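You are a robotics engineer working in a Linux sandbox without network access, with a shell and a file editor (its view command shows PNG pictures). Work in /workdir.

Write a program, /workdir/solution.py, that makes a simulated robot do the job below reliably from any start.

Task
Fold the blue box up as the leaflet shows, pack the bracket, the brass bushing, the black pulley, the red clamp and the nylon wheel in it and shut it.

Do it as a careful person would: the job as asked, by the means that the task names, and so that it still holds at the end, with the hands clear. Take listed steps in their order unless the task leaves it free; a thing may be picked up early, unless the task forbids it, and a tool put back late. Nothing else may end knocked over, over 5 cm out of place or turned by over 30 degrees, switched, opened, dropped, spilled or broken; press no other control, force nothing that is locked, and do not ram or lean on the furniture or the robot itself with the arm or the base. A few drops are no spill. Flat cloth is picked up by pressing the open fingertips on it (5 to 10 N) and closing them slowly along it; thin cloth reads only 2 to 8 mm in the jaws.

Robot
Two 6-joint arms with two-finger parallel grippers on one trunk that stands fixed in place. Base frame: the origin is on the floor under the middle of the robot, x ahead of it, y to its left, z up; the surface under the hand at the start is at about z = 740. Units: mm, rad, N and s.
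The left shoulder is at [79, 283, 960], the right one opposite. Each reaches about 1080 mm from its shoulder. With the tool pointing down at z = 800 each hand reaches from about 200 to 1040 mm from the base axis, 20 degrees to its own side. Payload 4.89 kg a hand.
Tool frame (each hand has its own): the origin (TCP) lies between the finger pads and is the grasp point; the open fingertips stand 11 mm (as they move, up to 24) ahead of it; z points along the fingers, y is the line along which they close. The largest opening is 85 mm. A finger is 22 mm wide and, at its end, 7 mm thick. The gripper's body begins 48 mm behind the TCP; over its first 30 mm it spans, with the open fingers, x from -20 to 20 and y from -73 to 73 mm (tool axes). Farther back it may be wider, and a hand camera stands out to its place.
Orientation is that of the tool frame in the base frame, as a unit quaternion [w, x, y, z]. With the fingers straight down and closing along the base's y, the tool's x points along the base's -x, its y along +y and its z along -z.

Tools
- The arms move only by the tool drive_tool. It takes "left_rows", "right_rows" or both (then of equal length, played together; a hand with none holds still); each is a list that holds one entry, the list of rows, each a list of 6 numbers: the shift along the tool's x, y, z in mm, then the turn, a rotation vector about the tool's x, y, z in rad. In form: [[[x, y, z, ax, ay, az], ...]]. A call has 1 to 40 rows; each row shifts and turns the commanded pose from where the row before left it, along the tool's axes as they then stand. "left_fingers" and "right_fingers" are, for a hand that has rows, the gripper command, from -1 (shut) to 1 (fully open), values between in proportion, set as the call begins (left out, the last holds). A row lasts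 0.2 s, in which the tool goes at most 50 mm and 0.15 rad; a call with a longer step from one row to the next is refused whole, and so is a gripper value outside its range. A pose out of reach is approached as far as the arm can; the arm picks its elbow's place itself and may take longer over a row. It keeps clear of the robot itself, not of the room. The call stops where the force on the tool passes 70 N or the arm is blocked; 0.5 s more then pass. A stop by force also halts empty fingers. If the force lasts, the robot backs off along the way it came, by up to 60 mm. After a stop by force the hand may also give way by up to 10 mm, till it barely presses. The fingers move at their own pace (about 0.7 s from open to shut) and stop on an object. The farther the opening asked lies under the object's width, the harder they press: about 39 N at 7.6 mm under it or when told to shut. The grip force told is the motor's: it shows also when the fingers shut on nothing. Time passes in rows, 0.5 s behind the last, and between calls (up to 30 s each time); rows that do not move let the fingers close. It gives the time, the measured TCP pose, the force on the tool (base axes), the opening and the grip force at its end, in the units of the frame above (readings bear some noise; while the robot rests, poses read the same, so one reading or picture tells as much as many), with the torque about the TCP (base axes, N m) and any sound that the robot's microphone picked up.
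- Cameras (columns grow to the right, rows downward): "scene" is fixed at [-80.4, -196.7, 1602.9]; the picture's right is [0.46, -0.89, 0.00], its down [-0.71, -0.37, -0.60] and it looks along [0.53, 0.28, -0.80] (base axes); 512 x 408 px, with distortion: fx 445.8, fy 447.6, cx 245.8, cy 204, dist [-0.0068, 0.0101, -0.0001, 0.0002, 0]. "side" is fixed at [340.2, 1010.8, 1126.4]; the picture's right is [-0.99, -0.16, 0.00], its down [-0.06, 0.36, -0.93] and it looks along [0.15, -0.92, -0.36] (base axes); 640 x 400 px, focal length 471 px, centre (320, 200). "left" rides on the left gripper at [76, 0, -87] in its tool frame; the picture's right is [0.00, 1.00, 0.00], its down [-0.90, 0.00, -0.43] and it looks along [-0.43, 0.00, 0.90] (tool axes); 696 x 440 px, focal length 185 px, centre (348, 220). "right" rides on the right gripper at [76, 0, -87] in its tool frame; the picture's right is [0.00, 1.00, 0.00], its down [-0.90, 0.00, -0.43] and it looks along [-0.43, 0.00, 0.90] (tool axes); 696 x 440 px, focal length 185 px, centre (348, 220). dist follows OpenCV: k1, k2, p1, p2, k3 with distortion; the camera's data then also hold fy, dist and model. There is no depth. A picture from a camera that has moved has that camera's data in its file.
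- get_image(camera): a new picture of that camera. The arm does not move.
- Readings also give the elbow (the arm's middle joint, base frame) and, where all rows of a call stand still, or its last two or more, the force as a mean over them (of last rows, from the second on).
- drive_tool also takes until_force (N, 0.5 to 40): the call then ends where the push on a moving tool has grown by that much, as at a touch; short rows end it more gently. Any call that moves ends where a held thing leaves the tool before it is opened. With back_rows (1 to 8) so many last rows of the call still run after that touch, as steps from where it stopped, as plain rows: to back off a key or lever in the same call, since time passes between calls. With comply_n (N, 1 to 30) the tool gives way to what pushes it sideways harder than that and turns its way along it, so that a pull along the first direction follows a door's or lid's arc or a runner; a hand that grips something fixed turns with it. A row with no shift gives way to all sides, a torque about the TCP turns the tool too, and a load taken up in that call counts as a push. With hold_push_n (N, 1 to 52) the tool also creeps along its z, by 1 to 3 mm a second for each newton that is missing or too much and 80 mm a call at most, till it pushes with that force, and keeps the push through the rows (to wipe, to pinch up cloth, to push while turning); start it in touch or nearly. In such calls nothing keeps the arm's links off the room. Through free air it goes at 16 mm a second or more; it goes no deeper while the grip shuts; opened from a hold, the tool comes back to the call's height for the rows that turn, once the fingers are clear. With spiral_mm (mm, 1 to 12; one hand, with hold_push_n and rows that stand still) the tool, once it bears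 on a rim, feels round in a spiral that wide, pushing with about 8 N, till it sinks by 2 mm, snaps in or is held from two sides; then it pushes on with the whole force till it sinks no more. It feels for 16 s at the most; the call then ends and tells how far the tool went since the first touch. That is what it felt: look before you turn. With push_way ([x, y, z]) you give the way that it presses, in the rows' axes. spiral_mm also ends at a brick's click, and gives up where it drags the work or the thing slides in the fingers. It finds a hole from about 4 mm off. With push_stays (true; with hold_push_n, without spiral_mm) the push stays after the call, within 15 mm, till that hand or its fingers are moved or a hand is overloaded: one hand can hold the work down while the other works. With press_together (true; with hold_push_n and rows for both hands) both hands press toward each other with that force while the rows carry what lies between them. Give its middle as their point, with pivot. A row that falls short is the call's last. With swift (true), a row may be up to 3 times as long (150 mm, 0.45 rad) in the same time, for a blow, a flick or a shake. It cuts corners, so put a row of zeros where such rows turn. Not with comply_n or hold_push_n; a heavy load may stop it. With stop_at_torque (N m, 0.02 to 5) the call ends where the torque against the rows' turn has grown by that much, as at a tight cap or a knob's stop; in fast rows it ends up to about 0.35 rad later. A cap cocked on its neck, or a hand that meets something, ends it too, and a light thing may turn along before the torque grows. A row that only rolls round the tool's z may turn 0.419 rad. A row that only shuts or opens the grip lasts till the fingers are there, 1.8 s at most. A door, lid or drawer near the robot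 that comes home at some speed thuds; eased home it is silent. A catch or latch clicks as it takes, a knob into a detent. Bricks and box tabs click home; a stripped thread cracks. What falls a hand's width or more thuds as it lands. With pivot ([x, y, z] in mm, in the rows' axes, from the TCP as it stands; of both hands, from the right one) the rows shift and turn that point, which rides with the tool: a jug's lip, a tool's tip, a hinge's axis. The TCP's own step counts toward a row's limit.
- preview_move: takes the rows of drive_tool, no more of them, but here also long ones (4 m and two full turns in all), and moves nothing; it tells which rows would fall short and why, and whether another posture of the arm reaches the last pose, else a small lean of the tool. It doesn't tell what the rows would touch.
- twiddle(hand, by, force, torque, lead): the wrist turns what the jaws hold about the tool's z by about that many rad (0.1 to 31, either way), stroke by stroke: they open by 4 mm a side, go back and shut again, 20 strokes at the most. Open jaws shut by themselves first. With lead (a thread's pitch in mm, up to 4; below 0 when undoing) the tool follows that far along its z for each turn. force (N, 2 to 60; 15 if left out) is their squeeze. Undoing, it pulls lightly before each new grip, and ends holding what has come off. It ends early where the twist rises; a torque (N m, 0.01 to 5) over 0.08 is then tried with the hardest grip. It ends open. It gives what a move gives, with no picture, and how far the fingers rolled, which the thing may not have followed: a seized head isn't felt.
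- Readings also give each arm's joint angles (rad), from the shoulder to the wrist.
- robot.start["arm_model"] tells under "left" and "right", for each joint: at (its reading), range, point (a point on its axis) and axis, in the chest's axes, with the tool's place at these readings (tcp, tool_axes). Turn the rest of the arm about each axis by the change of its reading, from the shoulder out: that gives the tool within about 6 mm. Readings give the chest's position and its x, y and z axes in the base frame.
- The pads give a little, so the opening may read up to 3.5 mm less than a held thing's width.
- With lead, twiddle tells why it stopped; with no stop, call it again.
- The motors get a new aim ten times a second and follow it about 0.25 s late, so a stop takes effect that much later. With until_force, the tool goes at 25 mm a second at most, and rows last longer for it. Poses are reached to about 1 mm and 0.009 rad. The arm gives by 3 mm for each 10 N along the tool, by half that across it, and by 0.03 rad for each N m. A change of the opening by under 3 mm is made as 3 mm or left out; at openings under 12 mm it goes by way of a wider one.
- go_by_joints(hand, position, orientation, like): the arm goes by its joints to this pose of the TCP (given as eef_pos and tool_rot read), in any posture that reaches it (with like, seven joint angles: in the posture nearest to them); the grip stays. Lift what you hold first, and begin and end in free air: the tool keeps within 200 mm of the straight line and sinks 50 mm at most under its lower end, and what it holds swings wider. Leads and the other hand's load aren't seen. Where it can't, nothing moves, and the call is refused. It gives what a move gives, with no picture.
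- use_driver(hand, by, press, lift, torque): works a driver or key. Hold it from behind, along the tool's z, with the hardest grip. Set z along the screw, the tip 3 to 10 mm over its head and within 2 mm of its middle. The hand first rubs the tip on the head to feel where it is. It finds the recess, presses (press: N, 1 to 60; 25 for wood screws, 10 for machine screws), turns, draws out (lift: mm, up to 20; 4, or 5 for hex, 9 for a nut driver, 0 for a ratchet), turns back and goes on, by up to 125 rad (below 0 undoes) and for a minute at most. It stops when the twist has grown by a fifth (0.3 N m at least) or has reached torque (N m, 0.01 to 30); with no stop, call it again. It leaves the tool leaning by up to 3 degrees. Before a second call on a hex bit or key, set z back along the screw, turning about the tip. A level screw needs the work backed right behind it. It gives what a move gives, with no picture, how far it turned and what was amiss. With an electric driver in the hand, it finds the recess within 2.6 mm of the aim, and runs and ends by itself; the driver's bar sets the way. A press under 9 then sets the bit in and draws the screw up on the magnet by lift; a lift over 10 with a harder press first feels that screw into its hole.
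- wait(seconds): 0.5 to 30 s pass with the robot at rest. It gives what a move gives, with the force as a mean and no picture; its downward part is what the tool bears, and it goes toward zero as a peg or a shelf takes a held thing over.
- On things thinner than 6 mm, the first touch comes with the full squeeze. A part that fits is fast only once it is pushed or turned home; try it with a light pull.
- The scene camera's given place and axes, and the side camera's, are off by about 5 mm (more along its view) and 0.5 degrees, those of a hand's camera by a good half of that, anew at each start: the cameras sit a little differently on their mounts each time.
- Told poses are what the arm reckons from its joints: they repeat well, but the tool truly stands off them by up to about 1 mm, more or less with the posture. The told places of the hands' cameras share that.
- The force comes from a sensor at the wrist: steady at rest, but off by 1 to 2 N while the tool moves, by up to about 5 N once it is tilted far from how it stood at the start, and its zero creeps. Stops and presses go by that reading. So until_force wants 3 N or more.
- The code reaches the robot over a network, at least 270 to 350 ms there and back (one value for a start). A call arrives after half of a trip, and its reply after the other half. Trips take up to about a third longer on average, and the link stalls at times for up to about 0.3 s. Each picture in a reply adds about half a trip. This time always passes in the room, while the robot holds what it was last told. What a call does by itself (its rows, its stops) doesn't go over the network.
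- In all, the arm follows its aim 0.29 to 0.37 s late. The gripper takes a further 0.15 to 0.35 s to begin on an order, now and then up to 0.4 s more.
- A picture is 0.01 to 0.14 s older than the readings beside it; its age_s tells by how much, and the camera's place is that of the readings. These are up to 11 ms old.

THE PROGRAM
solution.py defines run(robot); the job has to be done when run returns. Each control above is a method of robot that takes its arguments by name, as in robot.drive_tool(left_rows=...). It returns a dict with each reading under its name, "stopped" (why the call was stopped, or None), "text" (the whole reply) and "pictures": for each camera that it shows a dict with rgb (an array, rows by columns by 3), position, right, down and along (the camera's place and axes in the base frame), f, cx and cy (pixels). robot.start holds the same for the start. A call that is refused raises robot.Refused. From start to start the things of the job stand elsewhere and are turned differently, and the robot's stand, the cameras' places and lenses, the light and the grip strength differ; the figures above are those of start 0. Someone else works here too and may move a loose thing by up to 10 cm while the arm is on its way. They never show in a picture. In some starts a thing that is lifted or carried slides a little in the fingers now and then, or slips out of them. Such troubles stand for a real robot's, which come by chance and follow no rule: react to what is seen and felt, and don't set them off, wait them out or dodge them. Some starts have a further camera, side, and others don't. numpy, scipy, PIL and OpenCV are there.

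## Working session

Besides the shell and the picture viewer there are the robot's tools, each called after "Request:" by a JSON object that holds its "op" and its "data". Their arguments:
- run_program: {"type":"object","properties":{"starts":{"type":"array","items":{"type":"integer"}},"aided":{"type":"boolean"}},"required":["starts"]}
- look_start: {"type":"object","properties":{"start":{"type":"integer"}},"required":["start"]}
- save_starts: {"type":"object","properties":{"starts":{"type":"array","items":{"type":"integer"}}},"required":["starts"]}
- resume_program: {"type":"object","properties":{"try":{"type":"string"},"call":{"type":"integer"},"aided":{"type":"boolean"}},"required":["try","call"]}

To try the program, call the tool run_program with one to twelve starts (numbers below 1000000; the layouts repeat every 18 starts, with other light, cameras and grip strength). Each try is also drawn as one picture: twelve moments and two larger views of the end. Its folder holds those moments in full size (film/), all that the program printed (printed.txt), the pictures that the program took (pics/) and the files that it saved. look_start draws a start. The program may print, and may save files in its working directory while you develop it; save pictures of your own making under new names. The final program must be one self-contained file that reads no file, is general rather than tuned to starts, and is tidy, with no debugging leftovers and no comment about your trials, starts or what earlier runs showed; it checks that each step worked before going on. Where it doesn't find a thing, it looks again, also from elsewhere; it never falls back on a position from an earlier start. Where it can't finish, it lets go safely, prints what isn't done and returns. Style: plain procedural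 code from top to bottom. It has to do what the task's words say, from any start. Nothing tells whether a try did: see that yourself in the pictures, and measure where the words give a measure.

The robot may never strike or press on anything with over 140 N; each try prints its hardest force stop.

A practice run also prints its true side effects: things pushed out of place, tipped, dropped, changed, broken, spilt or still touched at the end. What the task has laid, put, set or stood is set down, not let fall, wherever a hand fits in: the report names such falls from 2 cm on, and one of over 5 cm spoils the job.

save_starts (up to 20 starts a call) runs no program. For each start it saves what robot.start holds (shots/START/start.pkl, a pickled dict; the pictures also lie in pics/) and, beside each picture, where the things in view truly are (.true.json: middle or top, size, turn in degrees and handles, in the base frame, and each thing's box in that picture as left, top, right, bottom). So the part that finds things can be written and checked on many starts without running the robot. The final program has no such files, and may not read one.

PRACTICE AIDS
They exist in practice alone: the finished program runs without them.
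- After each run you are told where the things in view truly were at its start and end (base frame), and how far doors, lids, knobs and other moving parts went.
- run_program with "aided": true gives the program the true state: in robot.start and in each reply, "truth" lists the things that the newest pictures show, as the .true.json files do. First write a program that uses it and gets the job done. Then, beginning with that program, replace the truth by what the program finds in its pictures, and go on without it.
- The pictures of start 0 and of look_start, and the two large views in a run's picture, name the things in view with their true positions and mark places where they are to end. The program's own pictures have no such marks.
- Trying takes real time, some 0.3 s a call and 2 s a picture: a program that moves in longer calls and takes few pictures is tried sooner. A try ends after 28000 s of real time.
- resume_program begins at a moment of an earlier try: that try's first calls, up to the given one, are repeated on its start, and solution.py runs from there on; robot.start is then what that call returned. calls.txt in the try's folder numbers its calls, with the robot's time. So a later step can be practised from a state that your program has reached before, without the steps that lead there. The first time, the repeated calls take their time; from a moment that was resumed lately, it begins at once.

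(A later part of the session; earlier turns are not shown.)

Request:
{"op": "run_program", "data": {"starts": [220,221,222,223,224,225,226,227,228,229,230,231], "aided": true}}

```text
start 220: the program ran to its end; ended at 1127 s after 405 calls; force stops 0; side effects: none; picture: runs/082_start220/film.png
truly, at the start (base frame, mm): blue box middle [655.0, 92.0, 741.0], turned 50.0 degrees; bracket middle [892.0, -226.0, 749.0], turned 87.0 degrees; blue box inside top [653.0, 93.0, 743.0], turned 50.0 degrees; brass bushing middle [759.0, -152.0, 750.0], turned -108.0 degrees; black pulley middle [968.0, 106.0, 749.0], turned -72.0 degrees; red clamp middle [828.0, -190.0, 749.0], turned 113.0 degrees; nylon wheel middle [850.0, -56.0, 750.0], turned 55.0 degrees; blue box right back ear middle [644.0, 252.0, 741.0], turned to 0.0 degrees (shut 90.0, open 0.0); blue box right lid wing middle [554.0, 315.0, 741.0], turned to 0.0 degrees (shut 90.0, open 0.0); blue box back wall middle [569.0, 164.0, 741.0], turned to -0.0 degrees (shut 90.0, open 0.0); blue box lid middle [488.0, 232.0, 741.0], turned to 0.0 degrees (shut 90.0, open 0.0); blue box right side middle [729.0, 181.0, 741.0], turned to 0.0 degrees (shut 90.0, open 0.0); blue box lid flap middle [410.0, 297.0, 741.0], turned to 0.0 degrees (shut 90.0, open 0.0); blue box left lid wing middle [417.0, 153.0, 741.0], turned to 0.0 degrees (shut 90.0, open 0.0); blue box left back ear middle [495.0, 75.0, 741.0], turned to 0.0 degrees (shut 90.0, open 0.0); blue box left front ear middle [666.0, -69.0, 741.0], turned to -0.0 degrees (shut 90.0, open 0.0)
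truly, at the end (base frame, mm): blue box middle [663.0, 84.0, 741.0], turned 19.0 degrees; bracket middle [612.0, 100.0, 752.0], turned 19.0 degrees; blue box inside top [662.0, 86.0, 743.0], turned 19.0 degrees; brass bushing middle [660.0, 116.0, 753.0], turned -108.0 degrees; black pulley middle [705.0, 130.0, 752.0], turned -93.0 degrees; red clamp middle [642.0, 45.0, 752.0], turned -161.0 degrees; nylon wheel middle [712.0, 69.0, 753.0], turned 55.0 degrees; bronze half nut middle [453.0, 492.0, 761.0], turned -45.0 degrees; bronze half nut middle [410.0, 535.0, 761.0], turned -45.0 degrees; black thumb nut middle [419.0, 458.0, 754.0], turned -45.0 degrees; short lead screw middle [425.0, 591.0, 763.0], turned -135.0 degrees; black thumb nut middle [376.0, 501.0, 754.0], turned -45.0 degrees; long lead screw middle [457.0, 624.0, 763.0], turned -135.0 degrees; wing lock screw middle [368.0, 577.0, 766.0], turned -45.0 degrees; graduated collar middle [614.0, 648.0, 783.0], turned -45.0 degrees; slide parts board middle [454.0, 621.0, 766.0], turned -45.0 degrees
truly, parts that move: blue box right back ear turns from 90 (shut) to 0 (open) degrees: 0 at the start, -52 to 159.3 on the way, 91.9 at the end; blue box right lid wing turns from 90 (shut) to 0 (open) degrees: 0 at the start, 0 to 163 on the way, 96.5 at the end; blue box back wall turns from 90 (shut) to 0 (open) degrees: -0 at the start, -0.1 to 90.6 on the way, 87.8 at the end; blue box lid turns from 90 (shut) to 0 (open) degrees: 0 at the start, -1.7 to 93.4 on the way, 93.4 at the end; blue box right side turns from 90 (shut) to 0 (open) degrees: 0 at the start, 0 to 152.7 on the way, 91.2 at the end; blue box lid flap turns from 90 (shut) to 0 (open) degrees: 0 at the start, -1.3 to 125.8 on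 the way, 86.4 at the end; blue box left lid wing turns from 90 (shut) to 0 (open) degrees: 0 at the start, 0 to 158.4 on the way, 93.6 at the end; blue box left back ear turns from 90 (shut) to 0 (open) degrees: 0 at the start, -42 to 163.3 on the way, 93 at the end
While packing the bracket: the bracket is not in the fingers
The box is folded, packed and shut.

start 221: the program ran to its end; ended at 963 s after 342 calls; force stops 0; side effects: none; picture: runs/082_start221/film.png
truly, at the start (base frame, mm): blue box middle [419.0, 66.0, 741.0], turned -21.0 degrees; bracket middle [596.0, -117.0, 749.0], turned -3.0 degrees; blue box inside top [420.0, 68.0, 743.0], turned -21.0 degrees; brass bushing middle [340.0, -178.0, 750.0], turned 9.0 degrees; black pulley middle [590.0, -31.0, 749.0], turned 64.0 degrees; red clamp middle [502.0, -207.0, 749.0], turned 112.0 degrees; nylon wheel middle [509.0, -341.0, 750.0], turned 2.0 degrees; blue box right back ear middle [567.0, 128.0, 741.0], turned to 0.0 degrees (shut 90.0, open 0.0); box leaflet middle [790.0, 138.0, 873.0], turned -100.0 degrees; blue box right side middle [528.0, 24.0, 741.0], turned to 0.0 degrees (shut 90.0, open 0.0); blue box back wall middle [459.0, 170.0, 741.0], turned to -0.0 degrees (shut 90.0, open 0.0); blue box right lid wing middle [598.0, 234.0, 741.0], turned to 0.0 degrees (shut 90.0, open 0.0); blue box right front ear middle [487.0, -81.0, 741.0], turned to -0.0 degrees (shut 90.0, open 0.0); blue box lid middle [498.0, 269.0, 741.0], turned to 0.0 degrees (shut 90.0, open 0.0); blue box left back ear middle [351.0, 211.0, 741.0], turned to 0.0 degrees (shut 90.0, open 0.0); blue box inner wall middle [359.0, -89.0, 741.0], turned to 0.0 degrees (shut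 90.0, open 0.0)
truly, at the end (base frame, mm): blue box middle [427.0, 80.0, 741.0], turned -26.0 degrees; bracket middle [401.0, 130.0, 752.0], turned -26.0 degrees; blue box inside top [428.0, 82.0, 743.0], turned -26.0 degrees; brass bushing middle [445.0, 109.0, 753.0], turned 13.0 degrees; black pulley middle [487.0, 88.0, 752.0], turned 68.0 degrees; red clamp middle [384.0, 70.0, 752.0], turned 154.0 degrees; nylon wheel middle [447.0, 39.0, 753.0], turned 12.0 degrees; black thumb nut middle [520.0, 528.0, 754.0], turned -90.0 degrees; bronze half nut middle [568.0, 528.0, 761.0], turned -90.0 degrees; black thumb nut middle [520.0, 588.0, 754.0], turned -90.0 degrees; bronze half nut middle [568.0, 588.0, 761.0], turned -90.0 degrees; green work shirt middle [585.0, -644.0, 781.0], its own corners (two of the hem, then the upper outer ends) [[449.0, -600.0, 742.0], [585.0, -626.0, 741.0], [499.0, -721.0, 743.0], [515.0, -565.0, 741.0]], the middle of its top edge [724.0, -653.0, 749.0], 13% lying open; short lead screw middle [618.0, 618.0, 763.0], turned 180.0 degrees; long lead screw middle [664.0, 618.0, 763.0], turned 180.0 degrees; slide parts board middle [660.0, 618.0, 766.0], turned -90.0 degrees; graduated collar middle [792.0, 524.0, 783.0], turned -90.0 degrees
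truly, parts that move: blue box right back ear turns from 90 (shut) to 0 (open) degrees: 0 at the start, -45.8 to 159.1 on the way, 91.1 at the end; blue box right side turns from 90 (shut) to 0 (open) degrees: 0 at the start, 0 to 151 on the way, 90.4 at the end; blue box back wall turns from 90 (shut) to 0 (open) degrees: -0 at the start, -0.1 to 90.6 on the way, 87.8 at the end; blue box right lid wing turns from 90 (shut) to 0 (open) degrees: 0 at the start, 0 to 161.9 on the way, 95.8 at the end; blue box right front ear turns from 90 (shut) to 0 (open) degrees: -0 at the start, -45.9 to 154 on the way, 89.6 at the end; blue box lid turns from 90 (shut) to 0 (open) degrees: 0 at the start, -1.4 to 92.7 on the way, 92.7 at the end; blue box left back ear turns from 90 (shut) to 0 (open) degrees: 0 at the start, -48.3 to 161.4 on the way, 92.6 at the end; blue box inner wall turns from 90 (shut) to 0 (open) degrees: 0 at the start, 0 to 107.5 on the way, 89.2 at the end
The box is folded, packed and shut.

start 222: the program ran to its end; ended at 1117 s after 415 calls; force stops 0; side effects: none; picture: runs/082_start222/film.png
truly, at the start (base frame, mm): blue box middle [592.0, 297.0, 741.0], turned -29.0 degrees; bracket middle [428.0, 19.0, 749.0], turned -138.0 degrees; blue box inside top [593.0, 299.0, 743.0], turned -29.0 degrees; brass bushing middle [506.0, 100.0, 750.0], turned 101.0 degrees; black pulley middle [530.0, -81.0, 749.0], turned -20.0 degrees; red clamp middle [652.0, -77.0, 749.0], turned 10.0 degrees; nylon wheel middle [731.0, 44.0, 750.0], turned -142.0 degrees; blue box left back ear middle [545.0, 451.0, 741.0], turned to 0.0 degrees (shut 90.0, open 0.0); blue box left side middle [491.0, 354.0, 741.0], turned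 to 0.0 degrees (shut 90.0, open 0.0); blue box back wall middle [646.0, 395.0, 741.0], turned to -0.0 degrees (shut 90.0, open 0.0); blue box left lid wing middle [607.0, 542.0, 741.0], turned to 0.0 degrees (shut 90.0, open 0.0); blue box lid middle [698.0, 487.0, 741.0], turned to 0.0 degrees (shut 90.0, open 0.0); blue box left front ear middle [436.0, 256.0, 741.0], turned to -0.0 degrees (shut 90.0, open 0.0); blue box front wall middle [538.0, 200.0, 741.0], turned to -0.0 degrees (shut 90.0, open 0.0); blue box right back ear middle [747.0, 338.0, 741.0], turned to 0.0 degrees (shut 90.0, open 0.0); blue box right side middle [693.0, 241.0, 741.0], turned to 0.0 degrees (shut 90.0, open 0.0)
truly, at the end (base frame, mm): blue box middle [532.0, 128.0, 741.0], turned -26.0 degrees; bracket middle [502.0, 177.0, 752.0], turned 154.0 degrees; blue box inside top [533.0, 130.0, 743.0], turned -26.0 degrees; brass bushing middle [547.0, 156.0, 753.0], turned 108.0 degrees; black pulley middle [590.0, 134.0, 752.0], turned -14.0 degrees; red clamp middle [488.0, 117.0, 752.0], turned -26.0 degrees; nylon wheel middle [551.0, 86.0, 753.0], turned -137.0 degrees; green work shirt middle [685.0, -444.0, 781.0], its own corners (two of the hem, then the upper outer ends) [[549.0, -400.0, 742.0], [685.0, -426.0, 741.0], [599.0, -521.0, 743.0], [615.0, -365.0, 741.0]], the middle of its top edge [824.0, -453.0, 749.0], 13% lying open; blue box left back ear middle [511.0, 231.0, 766.0], turned to 91.7 degrees (shut 90.0, open 0.0); black thumb nut middle [620.0, 728.0, 754.0], turned -90.0 degrees; bronze half nut middle [668.0, 728.0, 761.0], turned -90.0 degrees; blue box back wall middle [571.0, 207.0, 766.0], turned to 87.6 degrees (shut 90.0, open 0.0)
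truly, parts that move: blue box left back ear turns from 90 (shut) to 0 (open) degrees: 0 at the start, -43.8 to 162.7 on the way, 91.7 at the end; blue box left side turns from 90 (shut) to 0 (open) degrees: 0 at the start, 0 to 150.4 on the way, 90.3 at the end; blue box back wall turns from 90 (shut) to 0 (open) degrees: -0 at the start, -0 to 90.6 on the way, 87.6 at the end; blue box left lid wing turns from 90 (shut) to 0 (open) degrees: 0 at the start, 0 to 157.6 on the way, 93.1 at the end; blue box lid turns from 90 (shut) to 0 (open) degrees: 0 at the start, -1.4 to 91.9 on the way, 91.9 at the end; blue box left front ear turns from 90 (shut) to 0 (open) degrees: -0 at the start, -43.8 to 150.4 on the way, 89.6 at the end; blue box front wall turns from 90 (shut) to 0 (open) degrees: -0 at the start, -0 to 90.8 on the way, 89.4 at the end; blue box right back ear turns from 90 (shut) to 0 (open) degrees: 0 at the start, -41.1 to 158.6 on the way, 91.4 at the end
While getting ready: the brass bushing is not where it was
The box is folded, packed and shut.

start 223: the program ran to its end; ended at 1034 s after 376 calls; force stops 0; side effects: none; picture: runs/082_start223/film.png
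truly, at the start (base frame, mm): blue box middle [488.0, 174.0, 741.0], turned 0.0 degrees; bracket middle [604.0, -251.0, 749.0], turned -141.0 degrees; blue box inside top [488.0, 175.0, 743.0], turned 0.0 degrees; brass bushing middle [521.0, -115.0, 750.0], turned -24.0 degrees; black pulley middle [683.0, 27.0, 749.0], turned -100.0 degrees; red clamp middle [420.0, -113.0, 749.0], turned -100.0 degrees; nylon wheel middle [623.0, -101.0, 750.0], turned -8.0 degrees; box leaflet middle [837.0, 303.0, 873.0], turned -86.0 degrees; blue box right back ear middle [604.0, 284.0, 741.0], turned to 0.0 degrees (shut 90.0, open 0.0); blue box right side middle [604.0, 173.0, 741.0], turned to 0.0 degrees (shut 90.0, open 0.0); green work shirt middle [685.0, -544.0, 781.0], its own corners (two of the hem, then the upper outer ends) [[549.0, -500.0, 742.0], [685.0, -526.0, 741.0], [599.0, -620.0, 743.0], [615.0, -465.0, 741.0]], the middle of its top edge [824.0, -553.0, 749.0], 13% lying open; blue box right lid wing middle [594.0, 394.0, 741.0], turned to 0.0 degrees (shut 90.0, open 0.0); blue box right front ear middle [603.0, 61.0, 741.0], turned to -0.0 degrees (shut 90.0, open 0.0); blue box back wall middle [488.0, 285.0, 741.0], turned to -0.0 degrees (shut 90.0, open 0.0); blue box lid middle [488.0, 391.0, 741.0], turned to 0.0 degrees (shut 90.0, open 0.0); blue box front wall middle [487.0, 62.0, 741.0], turned to -0.0 degrees (shut 90.0, open 0.0)
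truly, at the end (base frame, mm): blue box middle [535.0, 138.0, 741.0], turned 0.0 degrees; bracket middle [487.0, 169.0, 752.0], turned 180.0 degrees; blue box inside top [535.0, 140.0, 743.0], turned 0.0 degrees; brass bushing middle [535.0, 169.0, 753.0], turned -23.0 degrees; black pulley middle [583.0, 170.0, 752.0], turned -101.0 degrees; red clamp middle [498.0, 108.0, 752.0], turned -180.0 degrees; nylon wheel middle [569.0, 108.0, 753.0], turned -8.0 degrees; green work shirt middle [685.0, -544.0, 781.0], its own corners (two of the hem, then the upper outer ends) [[549.0, -500.0, 742.0], [685.0, -526.0, 741.0], [599.0, -620.0, 743.0], [615.0, -465.0, 741.0]], the middle of its top edge [824.0, -553.0, 749.0], 13% lying open; black thumb nut middle [620.0, 628.0, 754.0], turned -90.0 degrees; bronze half nut middle [668.0, 628.0, 761.0], turned -90.0 degrees; black thumb nut middle [620.0, 688.0, 754.0], turned -90.0 degrees; bronze half nut middle [668.0, 688.0, 761.0], turned -90.0 degrees; blue box back wall middle [535.0, 226.0, 766.0], turned to 87.8 degrees (shut 90.0, open 0.0); blue box left back ear middle [471.0, 219.0, 765.0], turned to 93.8 degrees (shut 90.0, open 0.0); brass thumb nut middle [620.0, 748.0, 754.0], turned -90.0 degrees; blue box right back ear middle [598.0, 221.0, 765.0], turned to 90.3 degrees (shut 90.0, open 0.0)
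truly, parts that move: blue box right back ear turns from 90 (shut) to 0 (open) degrees: 0 at the start, -55.6 to 156.7 on the way, 90.3 at the end; blue box right side turns from 90 (shut) to 0 (open) degrees: 0 at the start, 0 to 153.7 on the way, 91.3 at the end; blue box right lid wing turns from 90 (shut) to 0 (open) degrees: 0 at the start, 0 to 163 on the way, 96.5 at the end; blue box right front ear turns from 90 (shut) to 0 (open) degrees: -0 at the start, -55.6 to 153.4 on the way, 89.6 at the end; blue box back wall turns from 90 (shut) to 0 (open) degrees: -0 at the start, -0.1 to 90.6 on the way, 87.8 at the end; blue box lid turns from 90 (shut) to 0 (open) degrees: 0 at the start, -1.2 to 92 on the way, 92 at the end; blue box front wall turns from 90 (shut) to 0 (open) degrees: -0 at the start, -0.1 to 90.9 on the way, 89.4 at the end; blue box lid flap turns from 90 (shut) to 0 (open) degrees: 0 at the start, -1.3 to 127.3 on the way, 87.6 at the end
While packing the red clamp: the red clamp is not in the fingers
The box is folded, packed and shut.

start 224: the program ran to its end; ended at 1027 s after 388 calls; force stops 0; side effects: none; picture: runs/082_start224/film.png
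truly, at the start (base frame, mm): blue box middle [404.0, 252.0, 741.0], turned 9.0 degrees; bracket middle [357.0, -180.0, 749.0], turned -155.0 degrees; blue box inside top [403.0, 254.0, 743.0], turned 9.0 degrees; brass bushing middle [584.0, -53.0, 750.0], turned -174.0 degrees; black pulley middle [505.0, -139.0, 749.0], turned 21.0 degrees; red clamp middle [497.0, -22.0, 749.0], turned -148.0 degrees; nylon wheel middle [389.0, -15.0, 750.0], turned -59.0 degrees; blue box right side middle [518.0, 270.0, 741.0], turned to 0.0 degrees (shut 90.0, open 0.0); blue box right back ear middle [501.0, 380.0, 741.0], turned to 0.0 degrees (shut 90.0, open 0.0); green work shirt middle [535.0, -444.0, 781.0], its own corners (two of the hem, then the upper outer ends) [[399.0, -400.0, 742.0], [535.0, -426.0, 741.0], [449.0, -521.0, 743.0], [465.0, -365.0, 741.0]], the middle of its top edge [674.0, -453.0, 749.0], 13% lying open; blue box back wall middle [386.0, 362.0, 741.0], turned to -0.0 degrees (shut 90.0, open 0.0); blue box right front ear middle [536.0, 159.0, 741.0], turned to -0.0 degrees (shut 90.0, open 0.0); box leaflet middle [785.0, 228.0, 873.0], turned -76.0 degrees; blue box right lid wing middle [474.0, 487.0, 741.0], turned to 0.0 degrees (shut 90.0, open 0.0); blue box front wall middle [421.0, 142.0, 741.0], turned to -0.0 degrees (shut 90.0, open 0.0); blue box lid middle [370.0, 467.0, 741.0], turned to 0.0 degrees (shut 90.0, open 0.0)
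truly, at the end (base frame, mm): blue box middle [540.0, 48.0, 741.0], turned 12.0 degrees; bracket middle [487.0, 68.0, 752.0], turned -168.0 degrees; blue box inside top [539.0, 49.0, 743.0], turned 12.0 degrees; brass bushing middle [536.0, 79.0, 753.0], turned -173.0 degrees; black pulley middle [583.0, 89.0, 752.0], turned 26.0 degrees; red clamp middle [511.0, 12.0, 752.0], turned -168.0 degrees; nylon wheel middle [581.0, 27.0, 753.0], turned -59.0 degrees; green work shirt middle [535.0, -444.0, 781.0], its own corners (two of the hem, then the upper outer ends) [[399.0, -400.0, 742.0], [535.0, -426.0, 741.0], [449.0, -521.0, 743.0], [465.0, -365.0, 741.0]], the middle of its top edge [674.0, -453.0, 749.0], 13% lying open; bronze half nut middle [518.0, 728.0, 761.0], turned -90.0 degrees; black thumb nut middle [470.0, 728.0, 754.0], turned -90.0 degrees; bronze half nut middle [518.0, 788.0, 761.0], turned -90.0 degrees; black thumb nut middle [470.0, 788.0, 754.0], turned -90.0 degrees
truly, parts that move: blue box right side turns from 90 (shut) to 0 (open) degrees: 0 at the start, 0 to 151.2 on the way, 90.6 at the end; blue box right back ear turns from 90 (shut) to 0 (open) degrees: 0 at the start, -46.6 to 158.1 on the way, 91.1 at the end; blue box back wall turns from 90 (shut) to 0 (open) degrees: -0 at the start, -0.1 to 90.6 on the way, 87.8 at the end; blue box right front ear turns from 90 (shut) to 0 (open) degrees: -0 at the start, -46.7 to 151.8 on the way, 89.6 at the end; blue box right lid wing turns from 90 (shut) to 0 (open) degrees: 0 at the start, 0 to 161.5 on the way, 95.5 at the end; blue box front wall turns from 90 (shut) to 0 (open) degrees: -0 at the start, -0 to 90.9 on the way, 89.4 at the end; blue box lid turns from 90 (shut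) to 0 (open) degrees: 0 at the start, -1.1 to 94 on the way, 94 at the end; blue box lid flap turns from 90 (shut) to 0 (open) degrees: 0 at the start, -1.1 to 123.8 on the way, 85.8 at the end
The box is folded, packed and shut.

start 225: the program ran to its end; ended at 994 s after 372 calls; force stops 0; side effects: none; picture: runs/082_start225/film.png
truly, at the start (base frame, mm): blue box middle [410.0, 106.0, 741.0], turned 0.0 degrees; bracket middle [498.0, -163.0, 749.0], turned 109.0 degrees; blue box inside top [410.0, 108.0, 743.0], turned 0.0 degrees; brass bushing middle [222.0, -127.0, 750.0], turned 120.0 degrees; black pulley middle [338.0, -347.0, 749.0], turned -83.0 degrees; red clamp middle [563.0, -248.0, 749.0], turned 65.0 degrees; nylon wheel middle [371.0, -175.0, 750.0], turned -57.0 degrees; box leaflet middle [735.0, 21.0, 873.0], turned -101.0 degrees; green work shirt middle [535.0, -644.0, 781.0], its own corners (two of the hem, then the upper outer ends) [[399.0, -600.0, 742.0], [535.0, -626.0, 741.0], [449.0, -721.0, 743.0], [465.0, -565.0, 741.0]], the middle of its top edge [674.0, -653.0, 749.0], 13% lying open; blue box right side middle [526.0, 107.0, 741.0], turned to 0.0 degrees (shut 90.0, open 0.0); blue box right back ear middle [525.0, 218.0, 741.0], turned to 0.0 degrees (shut 90.0, open 0.0); blue box right front ear middle [527.0, -6.0, 741.0], turned to -0.0 degrees (shut 90.0, open 0.0); blue box right lid wing middle [515.0, 327.0, 741.0], turned to 0.0 degrees (shut 90.0, open 0.0); blue box back wall middle [410.0, 217.0, 741.0], turned to -0.0 degrees (shut 90.0, open 0.0); blue box front wall middle [411.0, -5.0, 741.0], turned to -0.0 degrees (shut 90.0, open 0.0); blue box lid middle [409.0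, 323.0, 741.0], turned to 0.0 degrees (shut 90.0, open 0.0)
truly, at the end (base frame, mm): blue box middle [435.0, 74.0, 741.0], turned -20.0 degrees; bracket middle [403.0, 121.0, 752.0], turned 160.0 degrees; blue box inside top [436.0, 76.0, 743.0], turned -20.0 degrees; brass bushing middle [450.0, 103.0, 753.0], turned 120.0 degrees; black pulley middle [495.0, 87.0, 752.0], turned -82.0 degrees; red clamp middle [393.0, 60.0, 752.0], turned -20.0 degrees; nylon wheel middle [460.0, 35.0, 753.0], turned -56.0 degrees; bronze half nut middle [518.0, 528.0, 761.0], turned -90.0 degrees; black thumb nut middle [470.0, 528.0, 754.0], turned -90.0 degrees; bronze half nut middle [518.0, 588.0, 761.0], turned -90.0 degrees; green work shirt middle [535.0, -644.0, 781.0], its own corners (two of the hem, then the upper outer ends) [[399.0, -600.0, 742.0], [535.0, -626.0, 741.0], [449.0, -721.0, 743.0], [465.0, -565.0, 741.0]], the middle of its top edge [674.0, -653.0, 749.0], 13% lying open; black thumb nut middle [470.0, 588.0, 754.0], turned -90.0 degrees; short lead screw middle [568.0, 618.0, 763.0], turned 180.0 degrees; brass thumb nut middle [470.0, 648.0, 754.0], turned -90.0 degrees; long lead screw middle [614.0, 618.0, 763.0], turned 180.0 degrees; slide parts board middle [610.0, 618.0, 766.0], turned -90.0 degrees
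truly, parts that move: blue box right side turns from 90 (shut) to 0 (open) degrees: 0 at the start, 0 to 151.3 on the way, 90.3 at the end; blue box right back ear turns from 90 (shut) to 0 (open) degrees: 0 at the start, -46.8 to 160.3 on the way, 91.2 at the end; blue box right front ear turns from 90 (shut) to 0 (open) degrees: -0 at the start, -46.9 to 154.1 on the way, 89.6 at the end; blue box right lid wing turns from 90 (shut) to 0 (open) degrees: 0 at the start, 0 to 161.5 on the way, 95.6 at the end; blue box back wall turns from 90 (shut) to 0 (open) degrees: -0 at the start, -0.1 to 90.6 on the way, 87.6 at the end; blue box front wall turns from 90 (shut) to 0 (open) degrees: -0 at the start, -0 to 90.8 on the way, 89.4 at the end; blue box lid turns from 90 (shut) to 0 (open) degrees: 0 at the start, -1.3 to 92.7 on the way, 92.7 at the end; blue box lid flap turns from 90 (shut) to 0 (open) degrees: 0 at the start, -1.5 to 127.3 on the way, 87 at the end
The box is folded, packed and shut.

start 226: the program ran to its end; ended at 1082 s after 410 calls; force stops 0; side effects: none; picture: runs/082_start226/film.png
truly, at the start (base frame, mm): blue box middle [464.0, 230.0, 741.0], turned 29.0 degrees; bracket middle [423.0, -68.0, 749.0], turned -111.0 degrees; blue box inside top [464.0, 231.0, 743.0], turned 29.0 degrees; brass bushing middle [653.0, -149.0, 750.0], turned -109.0 degrees; black pulley middle [352.0, -165.0, 749.0], turned -113.0 degrees; red clamp middle [696.0, -89.0, 749.0], turned 130.0 degrees; nylon wheel middle [490.0, -217.0, 750.0], turned -98.0 degrees; green work shirt middle [635.0, -494.0, 781.0], its own corners (two of the hem, then the upper outer ends) [[499.0, -450.0, 742.0], [635.0, -476.0, 741.0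], [549.0, -571.0, 743.0], [565.0, -415.0, 741.0]], the middle of its top edge [774.0, -503.0, 749.0], 13% lying open; box leaflet middle [783.0, 259.0, 873.0], turned -82.0 degrees; blue box right front ear middle [620.0, 187.0, 741.0], turned to -0.0 degrees (shut 90.0, open 0.0); blue box wall top middle [532.0, 108.0, 741.0], turned to -0.0 degrees (shut 90.0, open 0.0); blue box inner wall middle [545.0, 84.0, 741.0], turned to -0.0 degrees (shut 90.0, open 0.0); blue box front wall middle [518.0, 132.0, 741.0], turned to -0.0 degrees (shut 90.0, open 0.0); blue box right side middle [566.0, 286.0, 741.0], turned to 0.0 degrees (shut 90.0, open 0.0); blue box left front ear middle [417.0, 75.0, 741.0], turned to -0.0 degrees (shut 90.0, open 0.0); blue box right back ear middle [513.0, 383.0, 741.0], turned to 0.0 degrees (shut 90.0, open 0.0)
truly, at the end (base frame, mm): blue box middle [536.0, 55.0, 741.0], turned 8.0 degrees; bracket middle [483.0, 80.0, 752.0], turned -172.0 degrees; blue box inside top [536.0, 56.0, 743.0], turned 8.0 degrees; brass bushing middle [534.0, 87.0, 753.0], turned -105.0 degrees; black pulley middle [579.0, 93.0, 752.0], turned -115.0 degrees; red clamp middle [505.0, 22.0, 752.0], turned -172.0 degrees; nylon wheel middle [575.0, 32.0, 753.0], turned -97.0 degrees; green work shirt middle [635.0, -494.0, 781.0], its own corners (two of the hem, then the upper outer ends) [[499.0, -450.0, 742.0], [635.0, -476.0, 741.0], [549.0, -571.0, 743.0], [565.0, -415.0, 741.0]], the middle of its top edge [774.0, -503.0, 749.0], 13% lying open; black thumb nut middle [570.0, 678.0, 754.0], turned -90.0 degrees; bronze half nut middle [618.0, 678.0, 761.0], turned -90.0 degrees; black thumb nut middle [570.0, 738.0, 754.0], turned -90.0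 degrees; bronze half nut middle [618.0, 738.0, 761.0], turned -90.0 degrees; brass thumb nut middle [570.0, 798.0, 754.0], turned -90.0 degrees
truly, parts that move: blue box right front ear turns from 90 (shut) to 0 (open) degrees: -0 at the start, -44 to 154.1 on the way, 89.6 at the end; blue box wall top turns from 90 (shut) to 0 (open) degrees: -0 at the start, -0.2 to 98.3 on the way, 90.6 at the end; blue box inner wall turns from 90 (shut) to 0 (open) degrees: -0 at the start, -0 to 106.5 on the way, 88.5 at the end; blue box front wall turns from 90 (shut) to 0 (open) degrees: -0 at the start, -0.1 to 90.8 on the way, 89.4 at the end; blue box right side turns from 90 (shut) to 0 (open) degrees: 0 at the start, 0 to 150.5 on the way, 90.2 at the end; blue box left front ear turns from 90 (shut) to 0 (open) degrees: -0 at the start, -27.9 to 149.3 on the way, 89.6 at the end; blue box right back ear turns from 90 (shut) to 0 (open) degrees: 0 at the start, -44 to 157.6 on the way, 90.3 at the end; blue box right lid wing turns from 90 (shut) to 0 (open) degrees: 0 at the start, 0 to 159.8 on the way, 94.5 at the end
While getting ready: stopped in row 3 (right hand): the held thing left the tool; the commanded pose is now the measured one
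The box is folded, packed and shut.

start 227: the program ran to its end; ended at 952 s after 358 calls; force stops 0; side effects: none; picture: runs/082_start227/film.png
truly, at the start (base frame, mm): blue box middle [536.0, 22.0, 741.0], turned 4.0 degrees; bracket middle [365.0, -305.0, 749.0], turned -146.0 degrees; blue box inside top [535.0, 23.0, 743.0], turned 4.0 degrees; brass bushing middle [690.0, -301.0, 750.0], turned 30.0 degrees; black pulley middle [384.0, -219.0, 749.0], turned 117.0 degrees; red clamp middle [632.0, -262.0, 749.0], turned -92.0 degrees; nylon wheel middle [469.0, -275.0, 750.0], turned -34.0 degrees; blue box right side middle [651.0, 30.0, 741.0], turned to 0.0 degrees (shut 90.0, open 0.0); box leaflet middle [797.0, 156.0, 873.0], turned -93.0 degrees; blue box right front ear middle [660.0, -82.0, 741.0], turned to -0.0 degrees (shut 90.0, open 0.0); green work shirt middle [635.0, -644.0, 781.0], its own corners (two of the hem, then the upper outer ends) [[499.0, -600.0, 742.0], [635.0, -626.0, 741.0], [549.0, -720.0, 743.0], [565.0, -565.0, 741.0]], the middle of its top edge [774.0, -653.0, 749.0], 13% lying open; blue box right back ear middle [643.0, 141.0, 741.0], turned to 0.0 degrees (shut 90.0, open 0.0); blue box front wall middle [544.0, -89.0, 741.0], turned to -0.0 degrees (shut 90.0, open 0.0); blue box wall top middle [546.0, -117.0, 741.0], turned to -0.0 degrees (shut 90.0, open 0.0); blue box back wall middle [527.0, 133.0, 741.0], turned to -0.0 degrees (shut 90.0, open 0.0); blue box inner wall middle [548.0, -144.0, 741.0], turned to -0.0 degrees (shut 90.0, open 0.0)
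truly, at the end (base frame, mm): blue box middle [501.0, 29.0, 741.0], turned -2.0 degrees; bracket middle [456.0, 63.0, 752.0], turned 178.0 degrees; blue box inside top [501.0, 31.0, 743.0], turned -2.0 degrees; brass bushing middle [505.0, 61.0, 753.0], turned 19.0 degrees; black pulley middle [550.0, 60.0, 752.0], turned 114.0 degrees; red clamp middle [463.0, 2.0, 752.0], turned -2.0 degrees; nylon wheel middle [535.0, 0.0, 753.0], turned -37.0 degrees; black thumb nut middle [570.0, 528.0, 754.0], turned -90.0 degrees; bronze half nut middle [618.0, 528.0, 761.0], turned -90.0 degrees; black thumb nut middle [570.0, 588.0, 754.0], turned -90.0 degrees; bronze half nut middle [618.0, 588.0, 761.0], turned -90.0 degrees; green work shirt middle [635.0, -644.0, 781.0], its own corners (two of the hem, then the upper outer ends) [[499.0, -600.0, 742.0], [635.0, -626.0, 741.0], [549.0, -720.0, 743.0], [565.0, -565.0, 741.0]], the middle of its top edge [774.0, -653.0, 749.0], 13% lying open; brass thumb nut middle [570.0, 648.0, 754.0], turned -90.0 degrees; wing lock screw middle [618.0, 648.0, 766.0], turned -90.0 degrees; short lead screw middle [668.0, 618.0, 763.0], turned 180.0 degrees; long lead screw middle [714.0, 618.0, 763.0], turned 180.0 degrees
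truly, parts that move: blue box right side turns from 90 (shut) to 0 (open) degrees: 0 at the start, 0 to 152.1 on the way, 90.3 at the end; blue box right front ear turns from 90 (shut) to 0 (open) degrees: -0 at the start, -49.9 to 152.4 on the way, 89.6 at the end; blue box right back ear turns from 90 (shut) to 0 (open) degrees: 0 at the start, -49.8 to 160.5 on the way, 91.9 at the end; blue box front wall turns from 90 (shut) to 0 (open) degrees: -0 at the start, -0.1 to 90.8 on the way, 89.4 at the end; blue box wall top turns from 90 (shut) to 0 (open) degrees: -0 at the start, -0 to 98.3 on the way, 90.1 at the end; blue box back wall turns from 90 (shut) to 0 (open) degrees: -0 at the start, -0.1 to 90.6 on the way, 87.8 at the end; blue box inner wall turns from 90 (shut) to 0 (open) degrees: -0 at the start, -0 to 106.6 on the way, 89 at the end; blue box lid flap turns from 90 (shut) to 0 (open) degrees: 0 at the start, -1.5 to 123.2 on the way, 85.7 at the end
The box is folded, packed and shut.

start 228: the program ran to its end; ended at 945 s after 344 calls; force stops 0; side effects: none; picture: runs/082_start228/film.png
truly, at the start (base frame, mm): blue box middle [494.0, 215.0, 741.0], turned -32.0 degrees; bracket middle [442.0, -41.0, 749.0], turned -5.0 degrees; blue box inside top [495.0, 216.0, 743.0], turned -32.0 degrees; brass bushing middle [639.0, -48.0, 750.0], turned 17.0 degrees; black pulley middle [518.0, -153.0, 749.0], turned 36.0 degrees; red clamp middle [362.0, -99.0, 749.0], turned -172.0 degrees; nylon wheel middle [643.0, 31.0, 750.0], turned 7.0 degrees; green work shirt middle [635.0, -494.0, 781.0], its own corners (two of the hem, then the upper outer ends) [[499.0, -450.0, 742.0], [635.0, -476.0, 741.0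], [549.0, -571.0, 743.0], [565.0, -415.0, 741.0]], the middle of its top edge [774.0, -503.0, 749.0], 13% lying open; blue box back wall middle [552.0, 309.0, 741.0], turned to -0.0 degrees (shut 90.0, open 0.0); blue box right back ear middle [651.0, 248.0, 741.0], turned to 0.0 degrees (shut 90.0, open 0.0); blue box lid middle [608.0, 400.0, 741.0], turned to 0.0 degrees (shut 90.0, open 0.0); blue box right lid wing middle [700.0, 347.0, 741.0], turned to 0.0 degrees (shut 90.0, open 0.0); box leaflet middle [852.0, 208.0, 873.0], turned -88.0 degrees; blue box left back ear middle [453.0, 370.0, 741.0], turned to 0.0 degrees (shut 90.0, open 0.0); blue box right side middle [593.0, 154.0, 741.0], turned to 0.0 degrees (shut 90.0, open 0.0); blue box left lid wing middle [519.0, 458.0, 741.0], turned to 0.0 degrees (shut 90.0, open 0.0)
truly, at the end (base frame, mm): blue box middle [484.0, 161.0, 741.0], turned -17.0 degrees; bracket middle [448.0, 206.0, 752.0], turned -17.0 degrees; blue box inside top [485.0, 162.0, 743.0], turned -17.0 degrees; brass bushing middle [496.0, 191.0, 753.0], turned 19.0 degrees; black pulley middle [542.0, 176.0, 752.0], turned 39.0 degrees; red clamp middle [443.0, 144.0, 752.0], turned 163.0 degrees; nylon wheel middle [510.0, 123.0, 753.0], turned 10.0 degrees; green work shirt middle [635.0, -494.0, 781.0], its own corners (two of the hem, then the upper outer ends) [[499.0, -450.0, 742.0], [635.0, -476.0, 741.0], [549.0, -571.0, 743.0], [565.0, -415.0, 741.0]], the middle of its top edge [774.0, -503.0, 749.0], 13% lying open; black thumb nut middle [570.0, 678.0, 754.0], turned -90.0 degrees; bronze half nut middle [618.0, 678.0, 761.0], turned -90.0 degrees; blue box left back ear middle [448.0, 258.0, 765.0], turned to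 92.7 degrees (shut 90.0, open 0.0); blue box back wall middle [511.0, 244.0, 766.0], turned to 87.8 degrees (shut 90.0, open 0.0); black thumb nut middle [570.0, 738.0, 754.0], turned -90.0 degrees; bronze half nut middle [618.0, 738.0, 761.0], turned -90.0 degrees; blue box right back ear middle [570.0, 220.0, 766.0], turned to 92.2 degrees (shut 90.0, open 0.0); blue box lid middle [486.0, 167.0, 789.0], turned to 93.2 degrees (shut 90.0, open 0.0)
truly, parts that move: blue box back wall turns from 90 (shut) to 0 (open) degrees: -0 at the start, -0 to 90.6 on the way, 87.8 at the end; blue box right back ear turns from 90 (shut) to 0 (open) degrees: 0 at the start, -35.4 to 161.4 on the way, 92.2 at the end; blue box lid turns from 90 (shut) to 0 (open) degrees: 0 at the start, -1.3 to 93.2 on the way, 93.2 at the end; blue box right lid wing turns from 90 (shut) to 0 (open) degrees: 0 at the start, 0 to 160.8 on the way, 95.1 at the end; blue box left back ear turns from 90 (shut) to 0 (open) degrees: 0 at the start, -48.2 to 162.5 on the way, 92.7 at the end; blue box right side turns from 90 (shut) to 0 (open) degrees: 0 at the start, 0 to 148.5 on the way, 90.8 at the end; blue box left lid wing turns from 90 (shut) to 0 (open) degrees: 0 at the start, 0 to 155.9 on the way, 92.2 at the end; blue box lid flap turns from 90 (shut) to 0 (open) degrees: 0 at the start, -1.2 to 124.8 on the way, 86.5 at the end
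The box is folded, packed and shut.

start 229: the program ran to its end; ended at 1059 s after 397 calls; force stops 0; side effects: none; picture: runs/082_start229/film.png
truly, at the start (base frame, mm): blue box middle [449.0, 175.0, 741.0], turned 14.0 degrees; bracket middle [452.0, -129.0, 749.0], turned 154.0 degrees; blue box inside top [448.0, 177.0, 743.0], turned 14.0 degrees; brass bushing middle [468.0, -199.0, 750.0], turned 43.0 degrees; black pulley middle [555.0, -49.0, 749.0], turned 86.0 degrees; red clamp middle [380.0, -75.0, 749.0], turned -17.0 degrees; nylon wheel middle [662.0, 22.0, 750.0], turned 71.0 degrees; blue box right side middle [562.0, 203.0, 741.0], turned to 0.0 degrees (shut 90.0, open 0.0); blue box right back ear middle [535.0, 310.0, 741.0], turned to 0.0 degrees (shut 90.0, open 0.0); blue box back wall middle [422.0, 283.0, 741.0], turned to -0.0 degrees (shut 90.0, open 0.0); blue box right front ear middle [588.0, 93.0, 741.0], turned to -0.0 degrees (shut 90.0, open 0.0); blue box inner wall middle [488.0, 13.0, 741.0], turned to -0.0 degrees (shut 90.0, open 0.0); blue box front wall middle [475.0, 67.0, 741.0], turned to -0.0 degrees (shut 90.0, open 0.0); blue box right lid wing middle [499.0, 414.0, 741.0], turned to 0.0 degrees (shut 90.0, open 0.0); blue box wall top middle [482.0, 40.0, 741.0], turned to -0.0 degrees (shut 90.0, open 0.0); blue box left side middle [336.0, 147.0, 741.0], turned to 0.0 degrees (shut 90.0, open 0.0)
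truly, at the end (base frame, mm): blue box middle [483.0, 157.0, 741.0], turned -11.0 degrees; bracket middle [442.0, 199.0, 752.0], turned 169.0 degrees; blue box inside top [483.0, 159.0, 743.0], turned -11.0 degrees; brass bushing middle [490.0, 187.0, 753.0], turned 40.0 degrees; black pulley middle [535.0, 179.0, 752.0], turned 84.0 degrees; red clamp middle [441.0, 135.0, 752.0], turned -11.0 degrees; nylon wheel middle [511.0, 121.0, 753.0], turned 69.0 degrees; green work shirt middle [635.0, -544.0, 781.0], its own corners (two of the hem, then the upper outer ends) [[499.0, -500.0, 742.0], [635.0, -526.0, 741.0], [549.0, -621.0, 743.0], [565.0, -465.0, 741.0]], the middle of its top edge [774.0, -553.0, 749.0], 13% lying open; black thumb nut middle [570.0, 628.0, 754.0], turned -90.0 degrees; bronze half nut middle [618.0, 628.0, 761.0], turned -90.0 degrees; black thumb nut middle [570.0, 688.0, 754.0], turned -90.0 degrees; bronze half nut middle [618.0, 688.0, 761.0], turned -90.0 degrees; blue box left back ear middle [435.0, 250.0, 765.0], turned to 92.7 degrees (shut 90.0, open 0.0); blue box back wall middle [499.0, 243.0, 766.0], turned to 87.7 degrees (shut 90.0, open 0.0); brass thumb nut middle [570.0, 748.0, 754.0], turned -90.0 degrees; wing lock screw middle [618.0, 748.0, 766.0], turned -90.0 degrees
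truly, parts that move: blue box right side turns from 90 (shut) to 0 (open) degrees: 0 at the start, 0 to 153 on the way, 91.3 at the end; blue box right back ear turns from 90 (shut) to 0 (open) degrees: 0 at the start, -53.2 to 159.4 on the way, 91.4 at the end; blue box back wall turns from 90 (shut) to 0 (open) degrees: -0 at the start, -0.1 to 90.6 on the way, 87.7 at the end; blue box right front ear turns from 90 (shut) to 0 (open) degrees: -0 at the start, -53.2 to 155.5 on the way, 89.6 at the end; blue box inner wall turns from 90 (shut) to 0 (open) degrees: -0 at the start, -0 to 107.6 on the way, 89.4 at the end; blue box front wall turns from 90 (shut) to 0 (open) degrees: -0 at the start, -0.1 to 90.9 on the way, 89.4 at the end; blue box right lid wing turns from 90 (shut) to 0 (open) degrees: 0 at the start, 0 to 161.5 on the way, 95.5 at the end; blue box wall top turns from 90 (shut) to 0 (open) degrees: -0 at the start, -0 to 98.8 on the way, 89.7 at the end
While packing the brass bushing: the brass bushing is not in the fingers
The box is folded, packed and shut.

start 230: the program ran to its end; ended at 1126 s after 418 calls; force stops 0; side effects: none; picture: runs/082_start230/film.png
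truly, at the start (base frame, mm): blue box middle [496.0, 172.0, 741.0], turned 31.0 degrees; bracket middle [623.0, -171.0, 749.0], turned 126.0 degrees; blue box inside top [495.0, 174.0, 743.0], turned 31.0 degrees; brass bushing middle [531.0, -102.0, 750.0], turned 6.0 degrees; black pulley middle [465.0, -81.0, 749.0], turned 65.0 degrees; red clamp middle [699.0, -61.0, 749.0], turned -93.0 degrees; nylon wheel middle [638.0, -45.0, 750.0], turned 27.0 degrees; blue box right side middle [596.0, 231.0, 741.0], turned to 0.0 degrees (shut 90.0, open 0.0); blue box right back ear middle [540.0, 326.0, 741.0], turned to 0.0 degrees (shut 90.0, open 0.0); blue box right front ear middle [653.0, 134.0, 741.0], turned to -0.0 degrees (shut 90.0, open 0.0); blue box back wall middle [439.0, 268.0, 741.0], turned to -0.0 degrees (shut 90.0, open 0.0); blue box right lid wing middle [475.0, 416.0, 741.0], turned to 0.0 degrees (shut 90.0, open 0.0); blue box front wall middle [553.0, 76.0, 741.0], turned to -0.0 degrees (shut 90.0, open 0.0); box leaflet middle [848.0, 123.0, 873.0], turned -85.0 degrees; blue box wall top middle [567.0, 52.0, 741.0], turned to -0.0 degrees (shut 90.0, open 0.0); blue box lid middle [386.0, 359.0, 741.0], turned to -0.0 degrees (shut 90.0, open 0.0)
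truly, at the end (base frame, mm): blue box middle [532.0, 135.0, 741.0], turned -7.0 degrees; bracket middle [490.0, 174.0, 752.0], turned 173.0 degrees; blue box inside top [532.0, 137.0, 743.0], turned -7.0 degrees; brass bushing middle [539.0, 167.0, 753.0], turned 14.0 degrees; black pulley middle [586.0, 161.0, 752.0], turned 69.0 degrees; red clamp middle [494.0, 113.0, 752.0], turned -97.0 degrees; nylon wheel middle [565.0, 104.0, 753.0], turned 30.0 degrees; green work shirt middle [685.0, -544.0, 781.0], its own corners (two of the hem, then the upper outer ends) [[549.0, -500.0, 742.0], [685.0, -526.0, 741.0], [599.0, -621.0, 743.0], [615.0, -465.0, 741.0]], the middle of its top edge [824.0, -553.0, 749.0], 13% lying open; black thumb nut middle [620.0, 628.0, 754.0], turned -90.0 degrees; bronze half nut middle [668.0, 628.0, 761.0], turned -90.0 degrees; black thumb nut middle [620.0, 688.0, 754.0], turned -90.0 degrees; bronze half nut middle [668.0, 688.0, 761.0], turned -90.0 degrees; blue box left back ear middle [479.0, 225.0, 766.0], turned to 91.2 degrees (shut 90.0, open 0.0); blue box back wall middle [543.0, 222.0, 766.0], turned to 87.6 degrees (shut 90.0, open 0.0); brass thumb nut middle [620.0, 748.0, 754.0], turned -90.0 degrees; wing lock screw middle [668.0, 748.0, 766.0], turned -90.0 degrees
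truly, parts that move: blue box right side turns from 90 (shut) to 0 (open) degrees: 0 at the start, 0 to 151 on the way, 90.8 at the end; blue box right back ear turns from 90 (shut) to 0 (open) degrees: 0 at the start, -45.7 to 158.9 on the way, 90.9 at the end; blue box right front ear turns from 90 (shut) to 0 (open) degrees: -0 at the start, -45.8 to 153.3 on the way, 89.6 at the end; blue box back wall turns from 90 (shut) to 0 (open) degrees: -0 at the start, -0.1 to 90.6 on the way, 87.6 at the end; blue box right lid wing turns from 90 (shut) to 0 (open) degrees: 0 at the start, -0.1 to 161.1 on the way, 95.3 at the end; blue box front wall turns from 90 (shut) to 0 (open) degrees: -0 at the start, -0.1 to 91 on the way, 89.4 at the end; blue box wall top turns from 90 (shut) to 0 (open) degrees: -0 at the start, -0 to 98.7 on the way, 90.1 at the end; blue box lid turns from 90 (shut) to 0 (open) degrees: -0 at the start, -1.2 to 92.6 on the way, 92.6 at the end
While getting ready: the brass bushing is not in the fingers
The box is folded, packed and shut.

start 231: the program ran to its end; ended at 987 s after 360 calls; force stops 0; side effects: none; picture: runs/082_start231/film.png
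truly, at the start (base frame, mm): blue box middle [442.0, 57.0, 741.0], turned 17.0 degrees; bracket middle [575.0, -322.0, 749.0], turned 100.0 degrees; blue box inside top [442.0, 59.0, 743.0], turned 17.0 degrees; brass bushing middle [402.0, -227.0, 750.0], turned 17.0 degrees; black pulley middle [431.0, -345.0, 749.0], turned 81.0 degrees; red clamp middle [679.0, -221.0, 749.0], turned -67.0 degrees; nylon wheel middle [592.0, -164.0, 750.0], turned -112.0 degrees; blue box right side middle [553.0, 90.0, 741.0], turned to 0.0 degrees (shut 90.0, open 0.0); box leaflet middle [759.0, 108.0, 873.0], turned -91.0 degrees; blue box right front ear middle [586.0, -18.0, 741.0], turned to -0.0 degrees (shut 90.0, open 0.0); blue box right back ear middle [522.0, 196.0, 741.0], turned to 0.0 degrees (shut 90.0, open 0.0); blue box front wall middle [474.0, -50.0, 741.0], turned to -0.0 degrees (shut 90.0, open 0.0); blue box back wall middle [410.0, 164.0, 741.0], turned to -0.0 degrees (shut 90.0, open 0.0); blue box wall top middle [482.0, -76.0, 741.0], turned to -0.0 degrees (shut 90.0, open 0.0); blue box inner wall middle [490.0, -103.0, 741.0], turned to -0.0 degrees (shut 90.0, open 0.0); green work shirt middle [635.0, -644.0, 781.0], its own corners (two of the hem, then the upper outer ends) [[499.0, -600.0, 742.0], [635.0, -626.0, 741.0], [549.0, -720.0, 743.0], [565.0, -565.0, 741.0]], the middle of its top edge [774.0, -653.0, 749.0], 13% lying open
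truly, at the end (base frame, mm): blue box middle [478.0, -11.0, 741.0], turned 2.0 degrees; bracket middle [430.0, 20.0, 752.0], turned -178.0 degrees; blue box inside top [478.0, -9.0, 743.0], turned 2.0 degrees; brass bushing middle [478.0, 22.0, 753.0], turned 25.0 degrees; black pulley middle [527.0, 23.0, 752.0], turned 83.0 degrees; red clamp middle [444.0, -40.0, 752.0], turned 2.0 degrees; nylon wheel middle [513.0, -38.0, 753.0], turned -110.0 degrees; black thumb nut middle [570.0, 528.0, 754.0], turned -90.0 degrees; bronze half nut middle [618.0, 528.0, 761.0], turned -90.0 degrees; black thumb nut middle [570.0, 588.0, 754.0], turned -90.0 degrees; bronze half nut middle [618.0, 588.0, 761.0], turned -90.0 degrees; green work shirt middle [635.0, -644.0, 781.0], its own corners (two of the hem, then the upper outer ends) [[499.0, -600.0, 742.0], [635.0, -626.0, 741.0], [549.0, -720.0, 743.0], [565.0, -565.0, 741.0]], the middle of its top edge [774.0, -653.0, 749.0], 13% lying open; brass thumb nut middle [570.0, 648.0, 754.0], turned -90.0 degrees; wing lock screw middle [618.0, 648.0, 766.0], turned -90.0 degrees; short lead screw middle [668.0, 618.0, 763.0], turned 180.0 degrees; long lead screw middle [714.0, 618.0, 763.0], turned 180.0 degrees
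truly, parts that move: blue box right side turns from 90 (shut) to 0 (open) degrees: 0 at the start, 0 to 150.9 on the way, 90.3 at the end; blue box right front ear turns from 90 (shut) to 0 (open) degrees: -0 at the start, -45.2 to 153.8 on the way, 89.6 at the end; blue box right back ear turns from 90 (shut) to 0 (open) degrees: 0 at the start, -45.2 to 161.2 on the way, 92 at the end; blue box front wall turns from 90 (shut) to 0 (open) degrees: -0 at the start, -0.1 to 90.8 on the way, 89.4 at the end; blue box back wall turns from 90 (shut) to 0 (open) degrees: -0 at the start, -0 to 90.6 on the way, 87.7 at the end; blue box wall top turns from 90 (shut) to 0 (open) degrees: -0 at the start, -0 to 98.4 on the way, 88.6 at the end; blue box inner wall turns from 90 (shut) to 0 (open) degrees: -0 at the start, -0 to 107.6 on the way, 90.5 at the end; blue box lid flap turns from 90 (shut) to 0 (open) degrees: 0 at the start, -1.4 to 126.8 on the way, 87 at the end
The box is folded, packed and shut.
```

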